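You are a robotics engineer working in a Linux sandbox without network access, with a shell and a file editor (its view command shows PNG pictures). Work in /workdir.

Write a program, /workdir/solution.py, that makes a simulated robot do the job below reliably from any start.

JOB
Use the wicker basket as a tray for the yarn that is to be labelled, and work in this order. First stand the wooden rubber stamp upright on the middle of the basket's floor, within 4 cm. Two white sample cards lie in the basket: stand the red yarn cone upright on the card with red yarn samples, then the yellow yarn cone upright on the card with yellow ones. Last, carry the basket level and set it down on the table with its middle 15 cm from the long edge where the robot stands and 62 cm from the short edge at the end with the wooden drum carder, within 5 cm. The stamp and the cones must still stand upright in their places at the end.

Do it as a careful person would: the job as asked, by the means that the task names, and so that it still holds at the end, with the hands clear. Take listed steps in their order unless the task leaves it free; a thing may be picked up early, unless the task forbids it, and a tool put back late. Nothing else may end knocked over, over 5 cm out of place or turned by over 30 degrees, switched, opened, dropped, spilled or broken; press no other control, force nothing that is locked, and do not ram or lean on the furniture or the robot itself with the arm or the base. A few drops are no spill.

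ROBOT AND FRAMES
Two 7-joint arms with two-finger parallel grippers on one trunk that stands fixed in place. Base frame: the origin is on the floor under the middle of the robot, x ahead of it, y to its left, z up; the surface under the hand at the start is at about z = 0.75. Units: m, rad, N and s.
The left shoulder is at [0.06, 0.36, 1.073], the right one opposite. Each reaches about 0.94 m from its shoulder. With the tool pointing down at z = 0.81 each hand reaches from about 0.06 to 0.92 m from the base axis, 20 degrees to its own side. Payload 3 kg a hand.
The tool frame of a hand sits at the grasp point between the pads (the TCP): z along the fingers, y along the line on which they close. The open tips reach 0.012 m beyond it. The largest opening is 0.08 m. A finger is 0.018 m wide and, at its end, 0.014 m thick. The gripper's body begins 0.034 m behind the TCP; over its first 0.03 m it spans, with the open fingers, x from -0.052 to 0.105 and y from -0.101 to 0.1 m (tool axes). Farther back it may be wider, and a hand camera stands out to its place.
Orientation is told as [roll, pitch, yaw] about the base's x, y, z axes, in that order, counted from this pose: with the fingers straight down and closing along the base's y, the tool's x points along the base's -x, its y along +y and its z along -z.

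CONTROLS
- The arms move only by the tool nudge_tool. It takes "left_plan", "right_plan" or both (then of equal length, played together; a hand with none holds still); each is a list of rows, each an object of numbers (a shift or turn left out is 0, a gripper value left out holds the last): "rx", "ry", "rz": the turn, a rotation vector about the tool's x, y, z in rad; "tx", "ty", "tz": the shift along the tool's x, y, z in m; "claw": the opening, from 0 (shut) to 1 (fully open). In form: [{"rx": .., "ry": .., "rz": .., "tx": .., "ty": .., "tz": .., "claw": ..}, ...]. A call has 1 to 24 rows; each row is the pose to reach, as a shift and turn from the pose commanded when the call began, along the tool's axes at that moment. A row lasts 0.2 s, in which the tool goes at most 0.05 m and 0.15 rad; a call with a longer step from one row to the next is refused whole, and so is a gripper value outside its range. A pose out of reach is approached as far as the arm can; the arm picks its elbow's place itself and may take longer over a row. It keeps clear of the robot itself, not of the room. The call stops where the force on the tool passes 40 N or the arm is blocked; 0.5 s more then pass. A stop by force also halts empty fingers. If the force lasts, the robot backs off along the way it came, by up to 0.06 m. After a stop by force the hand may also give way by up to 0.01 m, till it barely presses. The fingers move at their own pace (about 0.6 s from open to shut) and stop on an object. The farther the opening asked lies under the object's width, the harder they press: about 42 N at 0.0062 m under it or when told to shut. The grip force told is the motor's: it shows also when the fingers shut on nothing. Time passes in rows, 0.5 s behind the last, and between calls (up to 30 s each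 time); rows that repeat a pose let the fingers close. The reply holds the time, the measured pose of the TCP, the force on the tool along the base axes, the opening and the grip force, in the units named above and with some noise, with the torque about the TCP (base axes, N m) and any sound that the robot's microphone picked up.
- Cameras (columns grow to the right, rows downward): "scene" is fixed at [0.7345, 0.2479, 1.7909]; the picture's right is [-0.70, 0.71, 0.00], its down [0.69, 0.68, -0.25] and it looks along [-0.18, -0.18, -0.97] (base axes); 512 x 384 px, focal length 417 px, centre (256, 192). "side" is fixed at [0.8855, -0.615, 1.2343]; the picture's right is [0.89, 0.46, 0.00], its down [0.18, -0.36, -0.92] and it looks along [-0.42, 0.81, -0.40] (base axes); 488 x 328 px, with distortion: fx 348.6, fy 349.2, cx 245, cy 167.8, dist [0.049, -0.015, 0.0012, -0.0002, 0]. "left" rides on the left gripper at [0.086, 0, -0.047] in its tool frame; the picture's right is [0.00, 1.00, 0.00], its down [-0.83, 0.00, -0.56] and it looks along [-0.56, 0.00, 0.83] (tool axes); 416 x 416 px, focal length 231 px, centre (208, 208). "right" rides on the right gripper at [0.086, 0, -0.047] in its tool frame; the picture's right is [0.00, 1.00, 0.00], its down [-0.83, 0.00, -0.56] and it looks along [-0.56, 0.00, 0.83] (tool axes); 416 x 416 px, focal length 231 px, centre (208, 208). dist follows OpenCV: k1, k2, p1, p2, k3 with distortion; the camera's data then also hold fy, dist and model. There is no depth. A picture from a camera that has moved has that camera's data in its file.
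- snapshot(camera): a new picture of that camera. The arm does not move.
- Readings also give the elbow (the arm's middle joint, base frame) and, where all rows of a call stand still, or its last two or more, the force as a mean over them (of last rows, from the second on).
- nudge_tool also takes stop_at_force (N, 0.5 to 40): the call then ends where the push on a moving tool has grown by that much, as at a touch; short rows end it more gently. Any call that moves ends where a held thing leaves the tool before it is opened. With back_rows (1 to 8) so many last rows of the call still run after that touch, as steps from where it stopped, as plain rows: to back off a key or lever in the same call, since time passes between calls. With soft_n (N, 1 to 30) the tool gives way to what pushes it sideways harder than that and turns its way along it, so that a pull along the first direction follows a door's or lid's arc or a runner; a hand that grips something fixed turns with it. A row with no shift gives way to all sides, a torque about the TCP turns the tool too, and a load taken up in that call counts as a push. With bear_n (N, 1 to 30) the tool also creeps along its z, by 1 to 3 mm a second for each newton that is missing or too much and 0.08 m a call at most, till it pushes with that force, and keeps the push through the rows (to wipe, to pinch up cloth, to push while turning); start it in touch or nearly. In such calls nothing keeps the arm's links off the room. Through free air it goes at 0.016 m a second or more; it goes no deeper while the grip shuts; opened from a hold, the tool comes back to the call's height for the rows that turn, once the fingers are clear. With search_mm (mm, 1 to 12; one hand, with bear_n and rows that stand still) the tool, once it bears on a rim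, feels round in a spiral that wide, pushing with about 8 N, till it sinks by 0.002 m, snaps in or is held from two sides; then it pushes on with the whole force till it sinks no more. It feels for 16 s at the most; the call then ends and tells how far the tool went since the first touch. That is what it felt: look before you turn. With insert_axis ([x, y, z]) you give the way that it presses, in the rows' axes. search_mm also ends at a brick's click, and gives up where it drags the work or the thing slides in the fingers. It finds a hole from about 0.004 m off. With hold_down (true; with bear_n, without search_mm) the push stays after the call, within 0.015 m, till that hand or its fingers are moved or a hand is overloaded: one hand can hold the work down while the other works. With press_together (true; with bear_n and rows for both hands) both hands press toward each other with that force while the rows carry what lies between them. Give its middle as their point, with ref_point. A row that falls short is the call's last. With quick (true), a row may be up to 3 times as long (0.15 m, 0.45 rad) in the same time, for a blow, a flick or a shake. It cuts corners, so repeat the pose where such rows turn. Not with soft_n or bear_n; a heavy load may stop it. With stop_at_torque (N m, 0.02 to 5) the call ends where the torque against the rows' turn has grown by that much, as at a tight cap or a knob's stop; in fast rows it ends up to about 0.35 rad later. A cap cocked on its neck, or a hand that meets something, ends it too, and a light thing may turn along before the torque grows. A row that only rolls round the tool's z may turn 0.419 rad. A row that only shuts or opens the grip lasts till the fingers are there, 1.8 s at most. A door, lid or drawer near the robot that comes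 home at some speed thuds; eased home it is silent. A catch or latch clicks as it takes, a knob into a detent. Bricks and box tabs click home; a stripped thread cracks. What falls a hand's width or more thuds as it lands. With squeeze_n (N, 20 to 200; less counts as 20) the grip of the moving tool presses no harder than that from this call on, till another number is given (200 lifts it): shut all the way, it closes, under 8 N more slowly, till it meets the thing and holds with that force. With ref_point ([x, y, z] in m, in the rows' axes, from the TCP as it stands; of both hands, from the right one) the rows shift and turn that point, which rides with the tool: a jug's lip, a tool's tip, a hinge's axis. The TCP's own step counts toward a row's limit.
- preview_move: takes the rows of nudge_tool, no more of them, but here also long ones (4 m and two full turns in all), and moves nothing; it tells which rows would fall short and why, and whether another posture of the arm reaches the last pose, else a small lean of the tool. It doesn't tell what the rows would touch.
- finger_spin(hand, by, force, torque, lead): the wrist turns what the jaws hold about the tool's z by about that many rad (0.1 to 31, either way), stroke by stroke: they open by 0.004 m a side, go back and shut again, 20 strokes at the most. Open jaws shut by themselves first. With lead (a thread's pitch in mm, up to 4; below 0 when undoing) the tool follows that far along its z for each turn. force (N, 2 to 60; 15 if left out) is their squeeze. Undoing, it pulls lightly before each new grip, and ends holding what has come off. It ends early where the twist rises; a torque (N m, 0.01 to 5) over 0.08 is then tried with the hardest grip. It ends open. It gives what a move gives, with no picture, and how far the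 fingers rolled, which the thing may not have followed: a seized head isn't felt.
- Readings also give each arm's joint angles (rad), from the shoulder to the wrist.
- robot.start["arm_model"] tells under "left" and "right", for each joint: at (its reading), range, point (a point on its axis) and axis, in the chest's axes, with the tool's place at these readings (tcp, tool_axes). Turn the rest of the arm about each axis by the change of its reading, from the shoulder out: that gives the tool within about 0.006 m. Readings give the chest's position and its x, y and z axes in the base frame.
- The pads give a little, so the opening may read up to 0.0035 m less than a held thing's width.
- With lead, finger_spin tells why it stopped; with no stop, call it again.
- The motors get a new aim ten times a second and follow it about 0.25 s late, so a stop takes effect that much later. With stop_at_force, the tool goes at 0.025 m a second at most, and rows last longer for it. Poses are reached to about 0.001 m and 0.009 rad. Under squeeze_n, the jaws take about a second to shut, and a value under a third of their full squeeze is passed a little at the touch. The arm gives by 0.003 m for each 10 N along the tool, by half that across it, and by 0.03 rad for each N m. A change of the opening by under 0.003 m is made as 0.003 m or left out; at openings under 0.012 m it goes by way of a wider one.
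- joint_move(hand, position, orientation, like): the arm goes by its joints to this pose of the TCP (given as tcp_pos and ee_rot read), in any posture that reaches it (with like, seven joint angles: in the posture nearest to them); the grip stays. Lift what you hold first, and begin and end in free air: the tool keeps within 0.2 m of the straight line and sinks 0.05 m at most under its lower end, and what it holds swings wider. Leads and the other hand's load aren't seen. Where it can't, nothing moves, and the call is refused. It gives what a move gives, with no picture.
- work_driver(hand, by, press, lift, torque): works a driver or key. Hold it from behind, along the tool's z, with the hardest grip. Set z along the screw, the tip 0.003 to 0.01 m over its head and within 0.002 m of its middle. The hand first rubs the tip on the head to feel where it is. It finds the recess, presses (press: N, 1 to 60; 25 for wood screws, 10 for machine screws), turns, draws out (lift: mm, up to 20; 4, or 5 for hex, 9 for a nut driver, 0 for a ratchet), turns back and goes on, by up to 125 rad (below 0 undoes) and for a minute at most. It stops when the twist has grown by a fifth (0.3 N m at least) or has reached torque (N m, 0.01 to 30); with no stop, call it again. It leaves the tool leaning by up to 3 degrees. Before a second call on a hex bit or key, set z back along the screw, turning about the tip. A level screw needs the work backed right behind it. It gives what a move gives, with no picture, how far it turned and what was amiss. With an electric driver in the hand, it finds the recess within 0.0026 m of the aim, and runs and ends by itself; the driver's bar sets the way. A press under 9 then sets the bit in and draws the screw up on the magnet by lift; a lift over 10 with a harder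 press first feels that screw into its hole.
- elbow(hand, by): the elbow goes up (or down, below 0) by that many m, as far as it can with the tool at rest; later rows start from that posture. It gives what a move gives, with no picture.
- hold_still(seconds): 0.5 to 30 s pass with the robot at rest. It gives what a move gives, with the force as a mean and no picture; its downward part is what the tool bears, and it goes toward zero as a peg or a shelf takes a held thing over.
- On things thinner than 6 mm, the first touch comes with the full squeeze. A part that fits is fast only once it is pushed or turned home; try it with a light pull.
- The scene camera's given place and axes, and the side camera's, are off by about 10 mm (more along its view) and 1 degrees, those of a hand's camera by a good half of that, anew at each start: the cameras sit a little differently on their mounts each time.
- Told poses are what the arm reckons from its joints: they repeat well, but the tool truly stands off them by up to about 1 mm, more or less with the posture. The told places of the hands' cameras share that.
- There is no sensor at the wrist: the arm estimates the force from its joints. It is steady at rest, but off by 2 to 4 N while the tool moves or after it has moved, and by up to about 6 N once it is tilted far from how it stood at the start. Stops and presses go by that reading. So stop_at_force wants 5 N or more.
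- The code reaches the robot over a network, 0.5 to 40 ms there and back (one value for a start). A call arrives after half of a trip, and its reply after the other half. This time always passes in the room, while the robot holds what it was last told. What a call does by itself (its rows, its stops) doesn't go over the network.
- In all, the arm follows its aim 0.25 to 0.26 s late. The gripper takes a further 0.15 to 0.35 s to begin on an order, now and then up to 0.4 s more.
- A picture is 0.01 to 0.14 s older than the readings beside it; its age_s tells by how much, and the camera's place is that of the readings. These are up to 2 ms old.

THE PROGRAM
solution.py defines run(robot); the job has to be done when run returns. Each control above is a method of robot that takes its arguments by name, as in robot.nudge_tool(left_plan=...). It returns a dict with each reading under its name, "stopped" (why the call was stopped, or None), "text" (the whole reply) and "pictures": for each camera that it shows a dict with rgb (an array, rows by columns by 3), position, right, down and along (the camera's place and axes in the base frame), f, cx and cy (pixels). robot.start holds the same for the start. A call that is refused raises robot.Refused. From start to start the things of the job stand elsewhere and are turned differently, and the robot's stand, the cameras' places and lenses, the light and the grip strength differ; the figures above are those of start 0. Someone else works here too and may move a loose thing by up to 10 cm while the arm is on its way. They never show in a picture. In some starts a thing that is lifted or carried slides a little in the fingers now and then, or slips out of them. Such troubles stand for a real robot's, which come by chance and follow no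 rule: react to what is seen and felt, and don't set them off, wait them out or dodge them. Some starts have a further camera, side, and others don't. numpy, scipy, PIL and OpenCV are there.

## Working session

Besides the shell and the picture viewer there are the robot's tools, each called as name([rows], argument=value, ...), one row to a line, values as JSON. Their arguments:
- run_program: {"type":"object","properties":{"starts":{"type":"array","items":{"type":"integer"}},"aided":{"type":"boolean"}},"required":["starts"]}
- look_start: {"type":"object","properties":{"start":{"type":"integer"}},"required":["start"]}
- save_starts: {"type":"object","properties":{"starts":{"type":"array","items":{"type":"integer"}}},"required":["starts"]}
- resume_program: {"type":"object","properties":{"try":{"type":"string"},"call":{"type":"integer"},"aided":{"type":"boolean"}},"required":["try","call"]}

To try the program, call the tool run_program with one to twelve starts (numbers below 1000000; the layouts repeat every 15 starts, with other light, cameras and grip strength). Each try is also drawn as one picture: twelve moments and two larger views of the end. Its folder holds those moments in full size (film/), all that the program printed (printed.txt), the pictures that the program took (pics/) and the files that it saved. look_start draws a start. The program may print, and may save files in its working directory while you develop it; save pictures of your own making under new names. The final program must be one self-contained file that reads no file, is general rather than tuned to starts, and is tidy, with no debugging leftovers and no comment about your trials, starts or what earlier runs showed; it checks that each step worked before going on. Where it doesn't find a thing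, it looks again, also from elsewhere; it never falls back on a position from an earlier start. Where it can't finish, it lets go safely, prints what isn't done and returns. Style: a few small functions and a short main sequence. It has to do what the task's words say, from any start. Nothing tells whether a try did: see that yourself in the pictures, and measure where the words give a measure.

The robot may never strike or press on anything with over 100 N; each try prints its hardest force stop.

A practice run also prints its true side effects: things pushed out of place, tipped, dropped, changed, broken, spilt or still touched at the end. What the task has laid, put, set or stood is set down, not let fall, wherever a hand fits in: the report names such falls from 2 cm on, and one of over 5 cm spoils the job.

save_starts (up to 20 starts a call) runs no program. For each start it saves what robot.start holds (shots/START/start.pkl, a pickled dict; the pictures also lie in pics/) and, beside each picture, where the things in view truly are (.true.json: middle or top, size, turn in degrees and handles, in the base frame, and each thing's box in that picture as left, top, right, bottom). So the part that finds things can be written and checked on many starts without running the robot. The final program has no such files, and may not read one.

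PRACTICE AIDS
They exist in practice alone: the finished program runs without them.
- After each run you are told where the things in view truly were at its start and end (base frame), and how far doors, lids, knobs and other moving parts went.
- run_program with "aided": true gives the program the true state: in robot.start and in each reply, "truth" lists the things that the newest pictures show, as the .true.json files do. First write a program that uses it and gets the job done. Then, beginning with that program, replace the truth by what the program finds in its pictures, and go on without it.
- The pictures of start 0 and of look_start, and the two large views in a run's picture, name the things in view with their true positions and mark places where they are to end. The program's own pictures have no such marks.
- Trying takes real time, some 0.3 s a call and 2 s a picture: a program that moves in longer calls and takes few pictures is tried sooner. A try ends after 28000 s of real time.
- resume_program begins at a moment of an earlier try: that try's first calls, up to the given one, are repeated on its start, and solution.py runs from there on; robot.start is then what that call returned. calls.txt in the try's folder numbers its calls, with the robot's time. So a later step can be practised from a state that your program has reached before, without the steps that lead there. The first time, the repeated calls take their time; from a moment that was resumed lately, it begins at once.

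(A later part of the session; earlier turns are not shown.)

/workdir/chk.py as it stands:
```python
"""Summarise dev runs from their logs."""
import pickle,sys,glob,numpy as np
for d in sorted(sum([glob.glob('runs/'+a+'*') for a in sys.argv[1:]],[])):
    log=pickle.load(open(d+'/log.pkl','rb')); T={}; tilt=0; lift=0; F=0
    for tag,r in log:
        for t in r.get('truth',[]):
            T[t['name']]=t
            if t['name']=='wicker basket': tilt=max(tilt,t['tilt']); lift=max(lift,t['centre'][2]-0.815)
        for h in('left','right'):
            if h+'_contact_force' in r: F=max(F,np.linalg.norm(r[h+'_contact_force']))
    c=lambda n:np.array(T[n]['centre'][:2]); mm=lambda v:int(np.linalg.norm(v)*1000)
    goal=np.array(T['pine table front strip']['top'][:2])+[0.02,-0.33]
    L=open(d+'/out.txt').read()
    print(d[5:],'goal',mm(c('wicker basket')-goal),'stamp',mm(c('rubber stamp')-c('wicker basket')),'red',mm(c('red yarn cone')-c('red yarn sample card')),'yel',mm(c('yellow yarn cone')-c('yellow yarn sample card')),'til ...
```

run_program(starts=[224,225,226,227,228,229,230,231,232,233,234,235], aided=true)

```text
start 224: the program ran to its end; ended at 249 s after 213 calls; force stops 0; side effects: none; picture: runs/040_start224/film.png
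truly, at the start (base frame, m): rubber stamp middle [0.689, -0.245, 0.789], turned -142.0 degrees; wicker basket middle [0.686, 0.289, 0.815], turned -94.0 degrees; red yarn cone middle [0.733, 0.0, 0.825], turned -22.0 degrees; red yarn sample card middle [0.68, 0.194, 0.759], turned 176.0 degrees; yellow yarn cone middle [0.623, -0.15, 0.825], turned -74.0 degrees; yellow yarn sample card middle [0.692, 0.384, 0.759], turned 176.0 degrees; pine table front strip top [0.67, 0.1, 0.75], turned -90.0 degrees; wide shed stick middle [0.845, -0.285, 0.754], turned -90.0 degrees
truly, at the end (base frame, m): rubber stamp middle [0.689, -0.232, 0.797], turned -169.0 degrees; wicker basket middle [0.69, -0.231, 0.815], turned -90.0 degrees; red yarn cone middle [0.691, -0.325, 0.833], turned -38.0 degrees; red yarn sample card middle [0.69, -0.324, 0.759], turned -180.0 degrees; yellow yarn cone middle [0.69, -0.14, 0.833], turned -71.0 degrees; yellow yarn sample card middle [0.69, -0.135, 0.759], turned -180.0 degrees; pine table front strip top [0.67, 0.1, 0.75], turned -90.0 degrees; wide shed stick middle [0.845, -0.285, 0.754], turned -90.0 degrees
truly, parts that move: warp beam turns from 0 (shut) to -14 (open) degrees: -0 at the start, -0 to -0 on the way, -0 at the end; warp beam wing nut turns from 0 (shut) to 180 (open) degrees: 0 at the start, 0 to 0 on the way, 0 at the end; row counter count key slides from 0 (shut) to 2 (open) mm: -0 at the start, -0 to -0 on the way, -0 at the end; row counter reset key slides from 0 (shut) to 2 (open) mm: -0 at the start, -0 to -0 on the way, -0 at the end
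Done: the loaded basket stands in its place. | slips 0 | missed 0 | moves 4 carries 1

start 225: the program ran to its end; ended at 252 s after 213 calls; force stops 0; side effects: none; picture: runs/040_start225/film.png
truly, at the start (base frame, m): rubber stamp middle [0.732, -0.18, 0.789], turned 39.0 degrees; wicker basket middle [0.69, 0.3, 0.815], turned -90.0 degrees; red yarn cone middle [0.762, -0.071, 0.825], turned -86.0 degrees; red yarn sample card middle [0.69, 0.205, 0.759], turned 180.0 degrees; yellow yarn cone middle [0.606, -0.095, 0.825], turned 97.0 degrees; yellow yarn sample card middle [0.69, 0.395, 0.759], turned 180.0 degrees; pine table front strip top [0.67, 0.15, 0.75], turned -90.0 degrees; wide shed stick middle [0.845, -0.235, 0.754], turned -90.0 degrees
truly, at the end (base frame, m): rubber stamp middle [0.696, -0.174, 0.797], turned 28.0 degrees; wicker basket middle [0.694, -0.175, 0.815], turned -90.0 degrees; red yarn cone middle [0.701, -0.269, 0.833], turned -85.0 degrees; red yarn sample card middle [0.694, -0.269, 0.759], turned -179.0 degrees; yellow yarn cone middle [0.699, -0.086, 0.833], turned 97.0 degrees; yellow yarn sample card middle [0.695, -0.081, 0.759], turned -180.0 degrees; pine table front strip top [0.67, 0.15, 0.75], turned -90.0 degrees; wide shed stick middle [0.845, -0.235, 0.754], turned -90.0 degrees
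truly, parts that move: warp beam turns from 0 (shut) to -14 (open) degrees: -0 at the start, -0 to -0 on the way, -0 at the end; warp beam wing nut turns from 0 (shut) to 180 (open) degrees: 0 at the start, 0 to 0 on the way, 0 at the end; row counter count key slides from 0 (shut) to 2 (open) mm: -0 at the start, -0 to -0 on the way, -0 at the end; row counter reset key slides from 0 (shut) to 2 (open) mm: -0 at the start, -0 to -0 on the way, -0 at the end
Done: the loaded basket stands in its place. | slips 0 | missed 0 | moves 4 carries 1

start 226: the program ran to its end; ended at 261 s after 214 calls; force stops 0; side effects: none; picture: runs/040_start226/film.png
truly, at the start (base frame, m): rubber stamp middle [0.642, -0.22, 0.789], turned -152.0 degrees; wicker basket middle [0.64, 0.3, 0.815], turned -90.0 degrees; red yarn cone middle [0.726, -0.009, 0.825], turned -116.0 degrees; red yarn sample card middle [0.64, 0.205, 0.759], turned 180.0 degrees; yellow yarn cone middle [0.549, -0.102, 0.825], turned 70.0 degrees; yellow yarn sample card middle [0.64, 0.395, 0.759], turned 180.0 degrees; pine table front strip top [0.62, 0.15, 0.75], turned -90.0 degrees; wide shed stick middle [0.795, -0.235, 0.754], turned -90.0 degrees; sanding block middle [0.89, -0.17, 0.765], turned -86.0 degrees; waxing sponge middle [0.89, -0.32, 0.764]
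truly, at the end (base frame, m): rubber stamp middle [0.641, -0.175, 0.797], turned -142.0 degrees; wicker basket middle [0.639, -0.175, 0.815], turned -90.0 degrees; red yarn cone middle [0.641, -0.265, 0.833], turned -117.0 degrees; red yarn sample card middle [0.638, -0.267, 0.759], turned 179.0 degrees; yellow yarn cone middle [0.64, -0.079, 0.833], turned 70.0 degrees; yellow yarn sample card middle [0.638, -0.079, 0.759], turned 179.0 degrees; pine table front strip top [0.62, 0.15, 0.75], turned -90.0 degrees; wide shed stick middle [0.795, -0.235, 0.754], turned -90.0 degrees; sanding block middle [0.89, -0.17, 0.765], turned -86.0 degrees
truly, parts that move: warp beam turns from 0 (shut) to -14 (open) degrees: -0 at the start, -0 to -0 on the way, -0 at the end; warp beam wing nut turns from 0 (shut) to 180 (open) degrees: 0 at the start, 0 to 0 on the way, 0 at the end; row counter reset key slides from 0 (shut) to 2 (open) mm: -0 at the start, -0 to -0 on the way, -0 at the end; row counter count key slides from 0 (shut) to 2 (open) mm: -0 at the start, -0 to -0 on the way, -0 at the end
Done: the loaded basket stands in its place. | slips 0 | missed 0 | moves 4 carries 1

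start 227: the program ran to its end; ended at 257 s after 213 calls; force stops 0; side effects: none; picture: runs/040_start227/film.png
truly, at the start (base frame, m): rubber stamp middle [0.699, -0.354, 0.789], turned -105.0 degrees; wicker basket middle [0.718, 0.304, 0.815], turned -85.0 degrees; red yarn cone middle [0.739, -0.111, 0.825], turned 49.0 degrees; red yarn sample card middle [0.726, 0.209, 0.759], turned -175.0 degrees; yellow yarn cone middle [0.589, -0.231, 0.825], turned -63.0 degrees; yellow yarn sample card middle [0.71, 0.398, 0.759], turned -175.0 degrees; pine table front strip top [0.67, 0.05, 0.75], turned -90.0 degrees
truly, at the end (base frame, m): rubber stamp middle [0.679, -0.282, 0.797], turned -108.0 degrees; wicker basket middle [0.68, -0.284, 0.815], turned -88.0 degrees; red yarn cone middle [0.685, -0.373, 0.833], turned 44.0 degrees; red yarn sample card middle [0.683, -0.379, 0.759], turned 180.0 degrees; yellow yarn cone middle [0.68, -0.191, 0.833], turned 12.0 degrees; yellow yarn sample card middle [0.677, -0.19, 0.759], turned -180.0 degrees; pine table front strip top [0.67, 0.05, 0.75], turned -90.0 degrees
truly, parts that move: warp beam wing nut turns from 0 (shut) to 180 (open) degrees: 0 at the start, 0 to 0 on the way, 0 at the end; warp beam turns from 0 (shut) to -14 (open) degrees: -0 at the start, -0 to -0 on the way, -0 at the end; row counter count key slides from 0 (shut) to 2 (open) mm: -0 at the start, -0 to -0 on the way, -0 at the end; row counter reset key slides from 0 (shut) to 2 (open) mm: -0 at the start, -0 to -0 on the way, -0 at the end
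Done: the loaded basket stands in its place. | slips 0 | missed 0 | moves 4 carries 1

start 228: the program ran to its end; ended at 250 s after 214 calls; force stops 0; side effects: none; picture: runs/040_start228/film.png
truly, at the start (base frame, m): rubber stamp middle [0.656, -0.179, 0.789], turned 153.0 degrees; wicker basket middle [0.61, 0.367, 0.815], turned 100.0 degrees; red yarn cone middle [0.673, 0.016, 0.825], turned -11.0 degrees; red yarn sample card middle [0.594, 0.461, 0.759], turned 10.0 degrees; yellow yarn cone middle [0.551, -0.076, 0.825], turned 71.0 degrees; yellow yarn sample card middle [0.626, 0.273, 0.759], turned 10.0 degrees; pine table front strip top [0.62, 0.15, 0.75], turned -90.0 degrees
truly, at the end (base frame, m): rubber stamp middle [0.641, -0.175, 0.797], turned 173.0 degrees; wicker basket middle [0.639, -0.176, 0.815], turned 90.0 degrees; red yarn cone middle [0.639, -0.082, 0.833], turned -20.0 degrees; red yarn sample card middle [0.639, -0.082, 0.759], turned 0.0 degrees; yellow yarn cone middle [0.638, -0.27, 0.833], turned 60.0 degrees; yellow yarn sample card middle [0.638, -0.268, 0.759], turned -1.0 degrees; pine table front strip top [0.62, 0.15, 0.75], turned -90.0 degrees; wide shed stick middle [0.795, -0.235, 0.754], turned -90.0 degrees; sanding block middle [0.89, -0.17, 0.765], turned -86.0 degrees
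truly, parts that move: warp beam turns from 0 (shut) to -14 (open) degrees: -0 at the start, -0 to -0 on the way, -0 at the end; warp beam wing nut turns from 0 (shut) to 180 (open) degrees: 0 at the start, 0 to 0 on the way, 0 at the end; row counter reset key slides from 0 (shut) to 2 (open) mm: -0 at the start, -0 to -0 on the way, -0 at the end; row counter count key slides from 0 (shut) to 2 (open) mm: -0 at the start, -0 to -0 on the way, -0 at the end
Done: the loaded basket stands in its place. | slips 0 | missed 0 | moves 4 carries 1

start 229: the program ran to its end; ended at 273 s after 213 calls; force stops 0; side effects: none; picture: runs/040_start229/film.png
truly, at the start (base frame, m): rubber stamp middle [0.769, -0.217, 0.789], turned -97.0 degrees; wicker basket middle [0.696, 0.285, 0.815], turned 87.0 degrees; red yarn cone middle [0.809, -0.061, 0.825], turned 110.0 degrees; red yarn sample card middle [0.702, 0.38, 0.759], turned -3.0 degrees; yellow yarn cone middle [0.677, -0.089, 0.825], turned 20.0 degrees; yellow yarn sample card middle [0.69, 0.19, 0.759], turned -3.0 degrees; pine table front strip top [0.72, 0.1, 0.75], turned -90.0 degrees
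truly, at the end (base frame, m): rubber stamp middle [0.739, -0.23, 0.797], turned -125.0 degrees; wicker basket middle [0.738, -0.236, 0.815], turned 90.0 degrees; red yarn cone middle [0.737, -0.139, 0.833], turned -177.0 degrees; red yarn sample card middle [0.738, -0.141, 0.759], turned 0.0 degrees; yellow yarn cone middle [0.74, -0.329, 0.833], turned 23.0 degrees; yellow yarn sample card middle [0.738, -0.331, 0.759], turned 0.0 degrees; pine table front strip top [0.72, 0.1, 0.75], turned -90.0 degrees
truly, parts that move: warp beam turns from 0 (shut) to -14 (open) degrees: -0 at the start, -0 to -0 on the way, -0 at the end; row counter count key slides from 0 (shut) to 2 (open) mm: -0 at the start, -0 to -0 on the way, -0 at the end; warp beam wing nut turns from 0 (shut) to 180 (open) degrees: 0 at the start, 0 to 0 on the way, 0 at the end; row counter reset key slides from 0 (shut) to 2 (open) mm: -0 at the start, -0 to -0 on the way, -0 at the end
Done: the loaded basket stands in its place. | slips 0 | missed 0 | moves 4 carries 1

start 230: the program ran to its end; ended at 205 s after 177 calls; force stops 0; side effects: none; picture: runs/040_start230/film.png
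truly, at the start (base frame, m): rubber stamp middle [0.71, -0.282, 0.789], turned 106.0 degrees; wicker basket middle [0.693, 0.109, 0.815], turned 100.0 degrees; red yarn cone middle [0.742, -0.167, 0.825], turned -83.0 degrees; red yarn sample card middle [0.676, 0.202, 0.759], turned 10.0 degrees; yellow yarn cone middle [0.618, -0.194, 0.825], turned 84.0 degrees; yellow yarn sample card middle [0.71, 0.015, 0.759], turned 10.0 degrees; pine table front strip top [0.67, 0.05, 0.75], turned -90.0 degrees; wide shed stick middle [0.845, -0.335, 0.754], turned -90.0 degrees
truly, at the end (base frame, m): rubber stamp middle [0.688, -0.269, 0.797], turned 55.0 degrees; wicker basket middle [0.687, -0.27, 0.815], turned 90.0 degrees; red yarn cone middle [0.691, -0.172, 0.833], turned -93.0 degrees; red yarn sample card middle [0.688, -0.175, 0.759], turned 0.0 degrees; yellow yarn cone middle [0.692, -0.361, 0.833], turned 73.0 degrees; yellow yarn sample card middle [0.687, -0.364, 0.759], turned 0.0 degrees; pine table front strip top [0.67, 0.05, 0.75], turned -90.0 degrees
truly, parts that move: warp beam turns from 0 (shut) to -14 (open) degrees: -0 at the start, -0 to -0 on the way, -0 at the end; warp beam wing nut turns from 0 (shut) to 180 (open) degrees: 0 at the start, 0 to 0 on the way, 0 at the end; row counter count key slides from 0 (shut) to 2 (open) mm: -0 at the start, -0 to -0 on the way, -0 at the end; row counter reset key slides from 0 (shut) to 2 (open) mm: -0 at the start, -0 to -0 on the way, -0 at the end
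Done: the loaded basket stands in its place. | slips 0 | missed 0 | moves 3 carries 1

start 231: the program ran to its end; ended at 210 s after 178 calls; force stops 0; side effects: none; picture: runs/040_start231/film.png
truly, at the start (base frame, m): rubber stamp middle [0.647, -0.157, 0.789], turned 147.0 degrees; wicker basket middle [0.602, 0.307, 0.815], turned 87.0 degrees; red yarn cone middle [0.735, -0.011, 0.825], turned -157.0 degrees; red yarn sample card middle [0.606, 0.402, 0.759], turned -3.0 degrees; yellow yarn cone middle [0.616, -0.036, 0.825], turned -135.0 degrees; yellow yarn sample card middle [0.598, 0.212, 0.759], turned -3.0 degrees; pine table front strip top [0.62, 0.15, 0.75], turned -90.0 degrees
truly, at the end (base frame, m): rubber stamp middle [0.648, -0.182, 0.797], turned 140.0 degrees; wicker basket middle [0.648, -0.182, 0.815], turned 90.0 degrees; red yarn cone middle [0.652, -0.085, 0.833], turned -176.0 degrees; red yarn sample card middle [0.648, -0.089, 0.759], turned 0.0 degrees; yellow yarn cone middle [0.651, -0.274, 0.833], turned -134.0 degrees; yellow yarn sample card middle [0.647, -0.28, 0.759], turned -2.0 degrees; pine table front strip top [0.62, 0.15, 0.75], turned -90.0 degrees; wide shed stick middle [0.795, -0.235, 0.754], turned -90.0 degrees; sanding block middle [0.89, -0.17, 0.765], turned -86.0 degrees
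truly, parts that move: warp beam turns from 0 (shut) to -14 (open) degrees: -0 at the start, -0 to -0 on the way, -0 at the end; warp beam wing nut turns from 0 (shut) to 180 (open) degrees: 0 at the start, 0 to 0 on the way, 0 at the end; row counter reset key slides from 0 (shut) to 2 (open) mm: -0 at the start, -0 to -0 on the way, -0 at the end; row counter count key slides from 0 (shut) to 2 (open) mm: -0 at the start, -0 to -0 on the way, -0 at the end
Done: the loaded basket stands in its place. | slips 0 | missed 0 | moves 3 carries 1

start 232: the program ran to its end; ended at 250 s after 212 calls; force stops 0; side effects: none; picture: runs/040_start232/film.png
truly, at the start (base frame, m): rubber stamp middle [0.711, -0.134, 0.789], turned 134.0 degrees; wicker basket middle [0.636, 0.3, 0.815], turned -94.0 degrees; red yarn cone middle [0.734, -0.033, 0.825], turned -115.0 degrees; red yarn sample card middle [0.629, 0.205, 0.759], turned 176.0 degrees; yellow yarn cone middle [0.598, -0.006, 0.825], turned 41.0 degrees; yellow yarn sample card middle [0.643, 0.395, 0.759], turned 176.0 degrees; pine table front strip top [0.62, 0.1, 0.75], turned -90.0 degrees; wide shed stick middle [0.795, -0.285, 0.754], turned -90.0 degrees; sanding block middle [0.89, -0.22, 0.765], turned -86.0 degrees
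truly, at the end (base frame, m): rubber stamp middle [0.631, -0.237, 0.797], turned 140.0 degrees; wicker basket middle [0.631, -0.238, 0.815], turned -90.0 degrees; red yarn cone middle [0.632, -0.332, 0.833], turned -109.0 degrees; red yarn sample card middle [0.631, -0.333, 0.759], turned -178.0 degrees; yellow yarn cone middle [0.634, -0.147, 0.833], turned 45.0 degrees; yellow yarn sample card middle [0.63, -0.144, 0.759], turned -180.0 degrees; pine table front strip top [0.62, 0.1, 0.75], turned -90.0 degrees; wide shed stick middle [0.795, -0.285, 0.754], turned -90.0 degrees
truly, parts that move: warp beam turns from 0 (shut) to -14 (open) degrees: -0 at the start, -0 to -0 on the way, -0 at the end; warp beam wing nut turns from 0 (shut) to 180 (open) degrees: 0 at the start, 0 to 0 on the way, 0 at the end; row counter count key slides from 0 (shut) to 2 (open) mm: -0 at the start, -0 to -0 on the way, -0 at the end; row counter reset key slides from 0 (shut) to 2 (open) mm: -0 at the start, -0 to -0 on the way, -0 at the end
Done: the loaded basket stands in its place. | slips 0 | missed 0 | moves 4 carries 1

start 233: the program ran to its end; ended at 213 s after 179 calls; force stops 0; side effects: none; picture: runs/040_start233/film.png
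truly, at the start (base frame, m): rubber stamp middle [0.587, -0.171, 0.789], turned -159.0 degrees; wicker basket middle [0.628, 0.457, 0.815], turned -88.0 degrees; red yarn cone middle [0.706, -0.055, 0.825], turned 13.0 degrees; red yarn sample card middle [0.631, 0.362, 0.759], turned -178.0 degrees; yellow yarn cone middle [0.551, -0.07, 0.825], turned -49.0 degrees; yellow yarn sample card middle [0.625, 0.552, 0.759], turned -178.0 degrees; pine table front strip top [0.62, 0.1, 0.75], turned -90.0 degrees; wide shed stick middle [0.795, -0.285, 0.754], turned -90.0 degrees; sanding block middle [0.89, -0.22, 0.765], turned -86.0 degrees
truly, at the end (base frame, m): rubber stamp middle [0.651, -0.23, 0.797], turned -171.0 degrees; wicker basket middle [0.65, -0.23, 0.815], turned -90.0 degrees; red yarn cone middle [0.653, -0.323, 0.833], turned 12.0 degrees; red yarn sample card middle [0.65, -0.324, 0.759], turned -179.0 degrees; yellow yarn cone middle [0.654, -0.136, 0.833], turned -51.0 degrees; yellow yarn sample card middle [0.651, -0.134, 0.759], turned 179.0 degrees; pine table front strip top [0.62, 0.1, 0.75], turned -90.0 degrees; wide shed stick middle [0.795, -0.285, 0.754], turned -90.0 degrees
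truly, parts that move: warp beam turns from 0 (shut) to -14 (open) degrees: -0 at the start, -0 to -0 on the way, -0 at the end; warp beam wing nut turns from 0 (shut) to 180 (open) degrees: 0 at the start, 0 to 0 on the way, 0 at the end; row counter count key slides from 0 (shut) to 2 (open) mm: -0 at the start, -0 to -0 on the way, -0 at the end
Done: the loaded basket stands in its place. | slips 0 | missed 0 | moves 3 carries 1

start 234: the program ran to its end; ended at 247 s after 212 calls; force stops 0; side effects: none; picture: runs/040_start234/film.png
truly, at the start (base frame, m): rubber stamp middle [0.629, -0.253, 0.789], turned -34.0 degrees; wicker basket middle [0.69, 0.2, 0.815], turned -90.0 degrees; red yarn cone middle [0.776, -0.092, 0.825], turned 28.0 degrees; red yarn sample card middle [0.69, 0.105, 0.759], turned 180.0 degrees; yellow yarn cone middle [0.586, -0.09, 0.825], turned 83.0 degrees; yellow yarn sample card middle [0.69, 0.295, 0.759], turned 180.0 degrees; pine table front strip top [0.67, 0.05, 0.75], turned -90.0 degrees
truly, at the end (base frame, m): rubber stamp middle [0.681, -0.27, 0.797], turned -33.0 degrees; wicker basket middle [0.681, -0.271, 0.815], turned -90.0 degrees; red yarn cone middle [0.684, -0.366, 0.833], turned 29.0 degrees; red yarn sample card middle [0.681, -0.367, 0.759], turned -179.0 degrees; yellow yarn cone middle [0.68, -0.174, 0.833], turned 84.0 degrees; yellow yarn sample card middle [0.68, -0.175, 0.759], turned -180.0 degrees; pine table front strip top [0.67, 0.05, 0.75], turned -90.0 degrees
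truly, parts that move: warp beam turns from 0 (shut) to -14 (open) degrees: -0 at the start, -0 to -0 on the way, -0 at the end; warp beam wing nut turns from 0 (shut) to 180 (open) degrees: 0 at the start, 0 to 0 on the way, 0 at the end; row counter reset key slides from 0 (shut) to 2 (open) mm: -0 at the start, -0 to -0 on the way, -0 at the end; row counter count key slides from 0 (shut) to 2 (open) mm: -0 at the start, -0 to -0 on the way, -0 at the end
Done: the loaded basket stands in its place. | slips 0 | missed 0 | moves 4 carries 1

start 235: the program ran to its end; ended at 258 s after 212 calls; force stops 0; side effects: none; picture: runs/040_start235/film.png
truly, at the start (base frame, m): rubber stamp middle [0.724, -0.265, 0.789], turned 103.0 degrees; wicker basket middle [0.771, 0.302, 0.815], turned 95.0 degrees; red yarn cone middle [0.767, -0.046, 0.825], turned -49.0 degrees; red yarn sample card middle [0.763, 0.397, 0.759], turned 5.0 degrees; yellow yarn cone middle [0.635, -0.15, 0.825], turned 20.0 degrees; yellow yarn sample card middle [0.779, 0.207, 0.759], turned 5.0 degrees; pine table front strip top [0.72, 0.1, 0.75], turned -90.0 degrees; wide shed stick middle [0.895, -0.285, 0.754], turned -90.0 degrees
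truly, at the end (base frame, m): rubber stamp middle [0.728, -0.231, 0.797], turned 138.0 degrees; wicker basket middle [0.729, -0.232, 0.815], turned 91.0 degrees; red yarn cone middle [0.729, -0.136, 0.833], turned -2.0 degrees; red yarn sample card middle [0.728, -0.136, 0.759], turned 2.0 degrees; yellow yarn cone middle [0.731, -0.325, 0.833], turned 16.0 degrees; yellow yarn sample card middle [0.73, -0.325, 0.759], turned 1.0 degrees; pine table front strip top [0.72, 0.1, 0.75], turned -90.0 degrees
truly, parts that move: warp beam turns from 0 (shut) to -14 (open) degrees: -0 at the start, -0 to -0 on the way, -0 at the end; warp beam wing nut turns from 0 (shut) to 180 (open) degrees: 0 at the start, 0 to 0 on the way, 0 at the end; row counter count key slides from 0 (shut) to 2 (open) mm: -0 at the start, -0 to -0 on the way, -0 at the end; row counter reset key slides from 0 (shut) to 2 (open) mm: -0 at the start, -0 to -0 on the way, -0 at the end
Done: the loaded basket stands in its place. | slips 0 | missed 0 | moves 4 carries 1
```

```bash
cd /workdir && python3 chk.py 040_; python3 err2.py stamp 040_; cat runs/040_start224/out.txt | cut -c1-260
```

```text
040_start224 goal 1 stamp 1 red 1 yel 5 tilts [0, 0, 0] btilt 0 lift 0.031 F 19 slips 0 nopick 0 Done: the loaded basket stands in its place.
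040_start225 goal 6 stamp 2 red 7 yel 6 tilts [0, 0, 0] btilt 0 lift 0.030 F 21 slips 0 nopick 0 Done: the loaded basket stands in its place.
040_start226 goal 5 stamp 2 red 3 yel 2 tilts [0, 0, 0] btilt 1 lift 0.032 F 23 slips 0 nopick 0 Done: the loaded basket stands in its place.
040_start227 goal 10 stamp 2 red 6 yel 3 tilts [0, 0, 0] btilt 1 lift 0.031 F 20 slips 0 nopick 0 Done: the loaded basket stands in its place.
040_start228 goal 4 stamp 2 red 0 yel 2 tilts [0, 0, 0] btilt 0 lift 0.031 F 24 slips 0 nopick 0 Done: the loaded basket stands in its place.
040_start229 goal 6 stamp 6 red 2 yel 2 tilts [0, 0, 0] btilt 0 lift 0.031 F 17 slips 0 nopick 0 Done: the loaded basket stands in its place.
040_start230 goal 10 stamp 1 red 4 yel 5 tilts [0, 0, 0] btilt 0 lift 0.031 F 17 slips 0 nopick 0 Done: the loaded basket stands in its place.
040_start231 goal 8 stamp 0 red 5 yel 7 tilts [0, 0, 0] btilt 0 lift 0.031 F 22 slips 0 nopick 0 Done: the loaded basket stands in its place.
040_start232 goal 12 stamp 1 red 1 yel 5 tilts [0, 0, 0] btilt 3 lift 0.022 F 20 slips 0 nopick 0 Done: the loaded basket stands in its place.
040_start233 goal 10 stamp 1 red 3 yel 3 tilts [0, 0, 0] btilt 1 lift 0.033 F 19 slips 0 nopick 0 Done: the loaded basket stands in its place.
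040_start234 goal 12 stamp 1 red 3 yel 1 tilts [0, 0, 0] btilt 0 lift 0.031 F 22 slips 0 nopick 0 Done: the loaded basket stands in its place.
040_start235 goal 11 stamp 1 red 1 yel 1 tilts [0, 0, 0] btilt 0 lift 0.031 F 18 slips 0 nopick 0 Done: the loaded basket stands in its place.
040_start224 r(-1 -1|-1 o16|-1 o16) l(-1 -1|-0 o15|-0 o15)
040_start225 r(+3 +2|+2 o14|+2 o14) l(+2 -0|+2 o14|+2 o14)
040_start226 r(+1 +1|+1 o14|+0 o14) l(-2 -1|-2 o15|-2 o14)
040_start227 r(-0 -1|-0 o14|+0 o14) l(+1 +2|+2 o14|+1 o14)
040_start228 r(-2 +2|-2 o15|-2 o15) l(-1 +1|-1 o16|-1 o16)
040_start229 r(+1 -1|+0 o14|+1 o14) l(-2 +2|-2 o14|-2 o14)
040_start230 r(+1 -1|+1 o14|+1 o14)
040_start231 l(+1 -4|+1 o14|+2 o14)
040_start232 r(-0 +1|-0 o14|-0 o14) l(+1 +3|+1 o14|+1 o14)
040_start233 l(+1 -0|+1 o15|+1 o14)
040_start234 r(+2 +4|+2 o14|+1 o14) l(-0 -0|+0 o14|+0 o14)
040_start235 r(-0 +0|-0 o15|-0 o15) l(-1 +1|-1 o15|-1 o15)
[0.1 0.4 0.1 0.1] [1.3 1.8 1.3 1.2] [2.6 4.5 2.4 2.3]
>> look_for_corner [] [ 0.537 -0.851] ('corner', (0.29), (0.37)) cpu 0.0
   #3 4.3 rows 1  [('l', [0.5665, 0.2565, 1.154], [-0.9, 0.1, 0.8], 0.0799), ('r', [0.5499, -0.65, 1.1505], [0.4, 2.1, 0.8], 0.0799)]  
>> mount_offset [] [ 0.001 -0.002  0.002]  cpu 0.0
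>> mount_offset [] [-0.    -0.     0.006]  cpu 0.0
>> survey [] (array([ 0.686,  0.29 , -0.057]), {'stamp': array([ 0.692, -0.249,  0.75 ,  0.   ,  0.   ]), 'red cone': array([0.733, 0.002, 0.75 , 0.   , 0.   ]), 'yellow cone': array([ 0.622, -0.152,  0.75 ,  0.   ,  0.   ])}) ('basket', (0.84)) ('cone', (0.65
>> look_for_cards [] {'red cone': array([ 0.002, -0.095]), 'yellow cone': array([-0.001,  0.094])} ('cards', array([0.38, 0.67, 0.93, 0.97], dtype=float32)) cpu 0.0
>> plan_move [] ('right', array([ 0.692, -0.249,  0.794, -0.232,  0.   ,  0.   ]), array([ 0.602, -0.025,  0.794, -0.581,  0.   ,  0.   ]))  cpu 0.8
   #21 22.2 rows 10  [('l', [0.4491, 0.5798, 1.1488], [-0.2, 1.8, -0.4], 0.0799)]  
   #32 31.5 rows 1  [('r', [0.6872, -0.2469, 0.9726], [1.7, 3.8, 1.0], 0.0799)]  
   #33 39.2 rows 4 {'stop_at_force': 10} [('r', [0.6875, -0.2452, 0.7942], [-2.6, 2.9, -0.1], 0.0799)]  
   #34 40.7 rows 1 {'squeeze_n': 40} [('r', [0.6875, -0.2451, 0.7941], [-1.6, 2.3, 0.9], 0.0158)]  
>> pick_up ['right', 'stamp'] [ 0.688 -0.246  0.75   0.     0.   ] ('knob', (0.8)) cpu 1.3
>> carry_way ['right'] (10, np.float64(0.9072206268511079))  cpu 0.1
   #35 44.1 rows 14  [('r', [0.6023, -0.0249, 0.8291], [0.3, 2.7, 0.4], 0.0158)]  
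   #36 47.6 rows 16 {'stop_at_force': 6} [('r', [0.602, -0.0246, 0.7933], [1.7, 2.6, 0.5], 0.0149)] stopped in row 15 (right hand): the force on the tool changed by as much as was asked; the commanded pose now  
   #37 48.9 rows 1  [('r', [0.6041, -0.0225, 0.793], [-2.4, 2.6, 18.3], 0.0238)]  
   #38 50.9 rows 1  [('r', [0.604, -0.0227, 0.7933], [0.0, 1.7, -0.4], 0.0638)]  
   #39 52.6 rows 6  [('r', [0.6036, -0.0244, 0.9619], [0.7, 1.9, -0.2], 0.0638)]  
>> move_thing ['stamp'] False  cpu 2.2
   #40 53.3 rows 1  [('l', [0.4493, 0.5796, 1.1488], [-0.3, 0.8, -0.5], 0.0799), ('r', [0.6038, -0.0245, 0.9729], [-1.7, 1.6, -0.3], 0.0638)]  
>> survey [] (array([ 0.685,  0.29 , -0.059]), {'stamp': array([ 0.604, -0.02 ,  0.75 ,  0.   ,  0.   ]), 'red cone': array([0.733, 0.004, 0.75 , 0.   , 0.   ]), 'yellow cone': array([ 0.622, -0.151,  0.75 ,  0.   ,  0.   ])}) ('basket', (0.91)) ('cone', (0.58
>> plan_move [] ('left', array([ 0.604, -0.02 ,  0.794, -0.582,  0.   ,  0.   ]), array([ 0.685,  0.29 ,  0.802, -0.757,  0.   ,  0.   ]))  cpu 0.1
   #56 67.5 rows 10  [('r', [0.4494, -0.5795, 1.1497], [0.1, 0.6, 1.2], 0.0797)]  
   #67 77.3 rows 1  [('l', [0.6023, -0.0245, 0.9713], [1.0, -0.3, 1.5], 0.0799)]  
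   #68 84.9 rows 4 {'stop_at_force': 10} [('l', [0.603, -0.0256, 0.7944], [0.2, 0.7, 0.6], 0.0799)]  
   #69 86.4 rows 1 {'squeeze_n': 40} [('l', [0.6031, -0.0254, 0.7941], [-0.5, -0.1, -0.1], 0.0146)]  
>> pick_up ['left', 'stamp'] [ 0.602 -0.025  0.75   0.     0.   ] ('knob', (0.79)) cpu 1.4
>> carry_way ['left'] (11, np.float64(0.9571977509754392))  cpu 0.2
   #70 90.3 rows 15  [('l', [0.6854, 0.2898, 0.8375], [-1.7, -0.1, 0.6], 0.0146)]  
   #71 93.7 rows 16 {'stop_at_force': 6} [('l', [0.6854, 0.2896, 0.802], [-2.3, 1.2, 1.3], 0.0146)] stopped in row 14 (left hand): the force on the tool changed by as much as was asked; the commanded pose now l 
   #72 94.9 rows 1  [('l', [0.6881, 0.2904, 0.8016], [-3.1, 3.1, 18.8], 0.0235)]  
   #73 96.5 rows 1  [('l', [0.6881, 0.2904, 0.8019], [-1.9, 0.1, 3.5], 0.0636)]  
   #74 98.2 rows 6  [('l', [0.6874, 0.2895, 0.9624], [0.8, 0.3, -0.4], 0.0636)]  
>> move_thing ['stamp'] True  cpu 1.8
   #75 98.9 rows 1  [('l', [0.687, 0.29, 0.972], [0.7, 0.4, -0.5], 0.0636), ('r', [0.4494, -0.5799, 1.1496], [1.2, 1.9, -0.2], 0.0797)]  
>> survey [] (array([ 0.685,  0.29 , -0.062]), {'stamp': array([0.684, 0.287, 0.758, 0.   , 0.   ]), 'red cone': array([0.733, 0.003, 0.75 , 0.   , 0.   ]), 'yellow cone': array([ 0.622, -0.15 ,  0.75 ,  0.   ,  0.   ])}) ('basket', (0.9)) ('cone', (0.6)) ('co
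>> plan_move [] ('left', array([ 0.733,  0.003,  0.872, -0.586,  0.   ,  0.   ]), array([ 0.682,  0.195,  0.88 , -0.935,  0.   ,  0.   ]))  cpu 0.8
   #91 113.7 rows 10  [('r', [0.4494, -0.5796, 1.1498], [0.8, 1.4, 1.9], 0.0797)]  
   #102 124.3 rows 1  [('l', [0.7328, 0.001, 0.9719], [-0.3, 0.7, 0.6], 0.0797)]  
   #103 128.8 rows 3 {'stop_at_force': 10} [('l', [0.7322, 0.0009, 0.8722], [-0.3, -1.2, 0.0], 0.0797)]  
   #104 130.3 rows 1 {'squeeze_n': 40} [('l', [0.7322, 0.0008, 0.8723], [-0.4, -1.7, 0.3], 0.0403)]  
>> pick_up ['left', 'red cone'] [0.733 0.001 0.75  0.    0.   ] ('cone', (0.57)) cpu 2.0
>> carry_way ['left'] (8, np.float64(1.0353858926432298))  cpu 0.1
   #105 133.7 rows 14  [('l', [0.6827, 0.1941, 0.9148], [1.2, -1.3, -1.1], 0.0403)]  
   #106 137.0 rows 16 {'stop_at_force': 6} [('l', [0.6817, 0.1947, 0.8808], [0.1, 0.5, 0.5], 0.0403)] stopped in row 14 (left hand): the force on the tool changed by as much as was asked; the commanded pose now l 
   #107 138.3 rows 1  [('l', [0.6815, 0.1947, 0.8765], [-0.1, 0.1, 1.1], 0.0492)]  
   #108 139.2 rows 1  [('l', [0.6814, 0.1947, 0.8766], [-0.1, 0.1, 1.0], 0.0643)]  
   #109 140.5 rows 4  [('l', [0.6817, 0.1944, 0.972], [-1.1, 0.3, -1.1], 0.0643)]  
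>> move_thing ['red cone'] True  cpu 2.9
   #110 141.2 rows 1  [('l', [0.6817, 0.1943, 0.972], [-1.3, 0.4, -1.1], 0.0643), ('r', [0.4495, -0.5796, 1.1495], [-0.3, 2.0, 0.3], 0.0797)]  
>> survey [] (array([ 0.685,  0.29 , -0.055]), {'stamp': array([0.683, 0.285, 0.758, 0.   , 0.   ]), 'red cone': array([0.681, 0.194, 0.758, 0.   , 0.   ]), 'yellow cone': array([ 0.622, -0.151,  0.75 ,  0.   ,  0.   ])}) ('basket', (0.9)) ('cone', (0.65)) ('c
>> plan_move [] ('left', array([ 0.622, -0.151,  0.872, -0.928,  0.   ,  0.   ]), array([ 0.69 ,  0.383,  0.88 , -0.928,  0.   ,  0.   ]))  cpu 1.3
   #126 158.4 rows 10  [('r', [0.4499, -0.5792, 1.1496], [-2.5, 0.8, 0.3], 0.0797)]  
   #137 169.6 rows 1  [('l', [0.6209, -0.1468, 0.9719], [-0.8, 0.3, 2.1], 0.0799)]  
   #138 174.1 rows 3 {'stop_at_force': 10} [('l', [0.621, -0.1465, 0.8716], [-0.9, -0.3, 0.7], 0.0799)]  
   #139 175.9 rows 1 {'squeeze_n': 40} [('l', [0.6212, -0.1465, 0.872], [-0.8, -0.8, 1.3], 0.0451)]  
>> pick_up ['left', 'yellow cone'] [ 0.621 -0.147  0.75   0.     0.   ] ('cone', (0.63)) cpu 1.9
>> carry_way ['left'] (17, np.float64(1.0351035245516658))  cpu 0.4
   #140 180.8 rows 20  [('l', [0.7228, 0.3644, 0.9448], [-0.2, -0.6, -2.4], 0.0451)]  
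   #141 181.7 rows 2  [('l', [0.6896, 0.3831, 0.9154], [-0.5, -1.0, -0.9], 0.0451)]  
   #142 185.1 rows 16 {'stop_at_force': 6} [('l', [0.6901, 0.3831, 0.8804], [-0.4, -1.4, 0.7], 0.0451)] stopped in row 14 (left hand): the force on the tool changed by as much as was asked; the commanded pose now l 
   #143 186.3 rows 1  [('l', [0.6898, 0.3835, 0.876], [0.1, -1.6, 1.3], 0.054)]  
   #144 187.6 rows 1  [('l', [0.6898, 0.3834, 0.876], [0.2, -1.8, 1.4], 0.0641)]  
   #145 189.0 rows 4  [('l', [0.6894, 0.3836, 0.9721], [0.2, -1.1, 0.3], 0.0641)]  
>> move_thing ['yellow cone'] True  cpu 3.7
   #146 190.4 rows 1  [('l', [0.6894, 0.3833, 0.9723], [0.2, -1.2, 0.4], 0.0641), ('r', [0.4495, -0.5797, 1.1501], [2.0, 1.9, -0.9], 0.0797)]  
>> survey [] (array([ 0.685,  0.289, -0.055]), {'stamp': array([0.684, 0.289, 0.758, 0.   , 0.   ]), 'red cone': array([0.68 , 0.195, 0.758, 0.   , 0.   ]), 'yellow cone': array([0.69 , 0.38 , 0.758, 0.   , 0.   ])}) ('basket', (0.91)) ('cone', (0.51)) ('cone'
   #177 215.7 rows 5  [('l', [0.6961, 0.4635, 0.9301], [0.8, 1.5, -1.7], 0.0401), ('r', [0.6761, 0.1169, 0.93], [0.1, 1.3, 2.6], 0.0398)]  
   #178 219.1 rows 2 {'stop_at_force': 10} [('l', [0.6951, 0.462, 0.8588], [0.2, 0.6, 0.6], 0.0401), ('r', [0.6756, 0.1168, 0.8595], [-1.9, 2.5, 1.2], 0.0398)]  
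   #179 220.4 rows 1 {'squeeze_n': 200} [('l', [0.6951, 0.4637, 0.8589], [-1.6, 4.1, 0.2], 0.0125), ('r', [0.6755, 0.1155, 0.8584], [0.9, -2.4, 1.5], 0.0125)]  
>> take_basket [] [ 0.686  0.29  -0.059] ('basket', (0.81)) cpu 3.5
   #180 221.3 rows 2  [('l', [0.6951, 0.4638, 0.8869], [-0.9, 5.0, -5.9], 0.0125), ('r', [0.6754, 0.1151, 0.887], [1.9, -1.5, -3.6], 0.0125)]  
   #181 222.2 rows 2  [('l', [0.6922, 0.4203, 0.8909], [-0.2, 3.4, -3.5], 0.0125), ('r', [0.6792, 0.0717, 0.889], [1.0, 0.7, -2.0], 0.0125)]  
   #182 223.1 rows 2  [('l', [0.6902, 0.3774, 0.8905], [2.0, 3.0, -5.7], 0.0125), ('r', [0.684, 0.0285, 0.8892], [0.5, 1.1, -2.8], 0.0125)]  
   #183 224.0 rows 2  [('l', [0.6875, 0.3338, 0.8881], [-1.0, 2.0, -5.5], 0.0125), ('r', [0.6883, -0.0152, 0.8862], [0.5, -0.2, -1.9], 0.0125)]  
   #184 224.9 rows 2  [('l', [0.6874, 0.2849, 0.8895], [-0.7, 2.3, -4.8], 0.0127), ('r', [0.6878, -0.0641, 0.8884], [2.4, -1.0, -2.9], 0.0125)]  
   #185 225.8 rows 2  [('l', [0.6877, 0.2366, 0.8902], [-0.3, 3.6, -3.3], 0.0127), ('r', [0.6883, -0.112, 0.8873], [1.0, 0.4, -0.4], 0.0125)]  
   #186 226.8 rows 2  [('l', [0.6878, 0.1874, 0.8896], [-0.9, 2.2, -5.9], 0.0125), ('r', [0.6884, -0.1615, 0.8882], [2.9, 0.8, -0.8], 0.0125)]  
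   #187 227.7 rows 2  [('l', [0.6875, 0.1383, 0.8883], [0.1, 4.3, -5.2], 0.0125), ('r', [0.6882, -0.2104, 0.8877], [1.0, 0.9, -2.4], 0.0125)]  
   #188 228.8 rows 2  [('l', [0.6875, 0.0896, 0.8896], [0.6, 4.6, -5.4], 0.0127), ('r', [0.6888, -0.2592, 0.8874], [1.1, -0.9, -0.5], 0.0125)]  
   #189 229.7 rows 2  [('l', [0.6881, 0.0411, 0.8894], [-1.6, 4.0, -4.9], 0.0127), ('r', [0.6885, -0.3076, 0.8882], [1.9, -1.2, -1.1], 0.0125)]  
   #190 230.6 rows 2  [('l', [0.6877, -0.0071, 0.8889], [-0.5, 3.1, -4.2], 0.0127), ('r', [0.6892, -0.3559, 0.8884], [0.4, -0.8, -3.1], 0.0125)]  
   #191 231.5 rows 2  [('l', [0.6878, -0.0561, 0.8883], [0.2, 2.7, -5.0], 0.0127), ('r', [0.6892, -0.4048, 0.8866], [2.0, 0.5, -1.0], 0.0125)]  
   #192 233.4 rows 1 {'stop_at_force': 10} [('l', [0.6884, -0.0566, 0.8592], [1.2, 2.0, 3.8], 0.0127), ('r', [0.689, -0.4056, 0.8588], [0.8, -0.6, 8.8], 0.0125)]  
   #193 234.4 rows 1 {'stop_at_force': 10} [('l', [0.6882, -0.0565, 0.8592], [-0.2, 1.0, -1.6], 0.0127)] stopped in row 1 (left hand): the force on the tool changed by as much as was asked; the commanded pose now li 
   #194 235.4 rows 1 {'stop_at_force': 10} [('r', [0.6892, -0.4058, 0.8588], [0.3, 3.2, 1.2], 0.012)] stopped in row 1 (right hand): the force on the tool changed by as much as was asked; the commanded pose now l 
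   #195 236.6 rows 1  [('l', [0.6881, -0.0569, 0.8552], [1.0, -1.3, 0.4], 0.0218), ('r', [0.6896, -0.4052, 0.8545], [2.5, 1.3, 3.0], 0.0221)]  
   #196 237.7 rows 1  [('l', [0.6881, -0.0569, 0.8553], [0.7, -1.4, 0.3], 0.0398), ('r', [0.6896, -0.4052, 0.8545], [2.4, 1.3, 3.0], 0.0401)]  
   #197 239.3 rows 5  [('l', [0.6884, -0.057, 0.9912], [-0.5, 1.9, -1.4], 0.0398), ('r', [0.6897, -0.4063, 0.9909], [-0.8, 1.2, 0.6], 0.0401)]  
>> carry_basket [] None  cpu 3.5
   #198 240.0 rows 1  [('l', [0.6884, -0.057, 0.9915], [-0.4, 2.2, -0.9], 0.0398), ('r', [0.6896, -0.4062, 0.9909], [-0.5, 1.5, 1.1], 0.0401)]  
>> survey [] (array([ 0.687, -0.231, -0.007]), {'stamp': array([ 0.688, -0.233,  0.758,  0.   ,  0.   ]), 'red cone': array([ 0.689, -0.323,  0.758,  0.   ,  0.   ]), 'yellow cone': array([ 0.689, -0.139,  0.758,  0.   ,  0.   ])}) ('basket', (0.83)) ('cone', 
Done: the loaded basket stands in its place.
```

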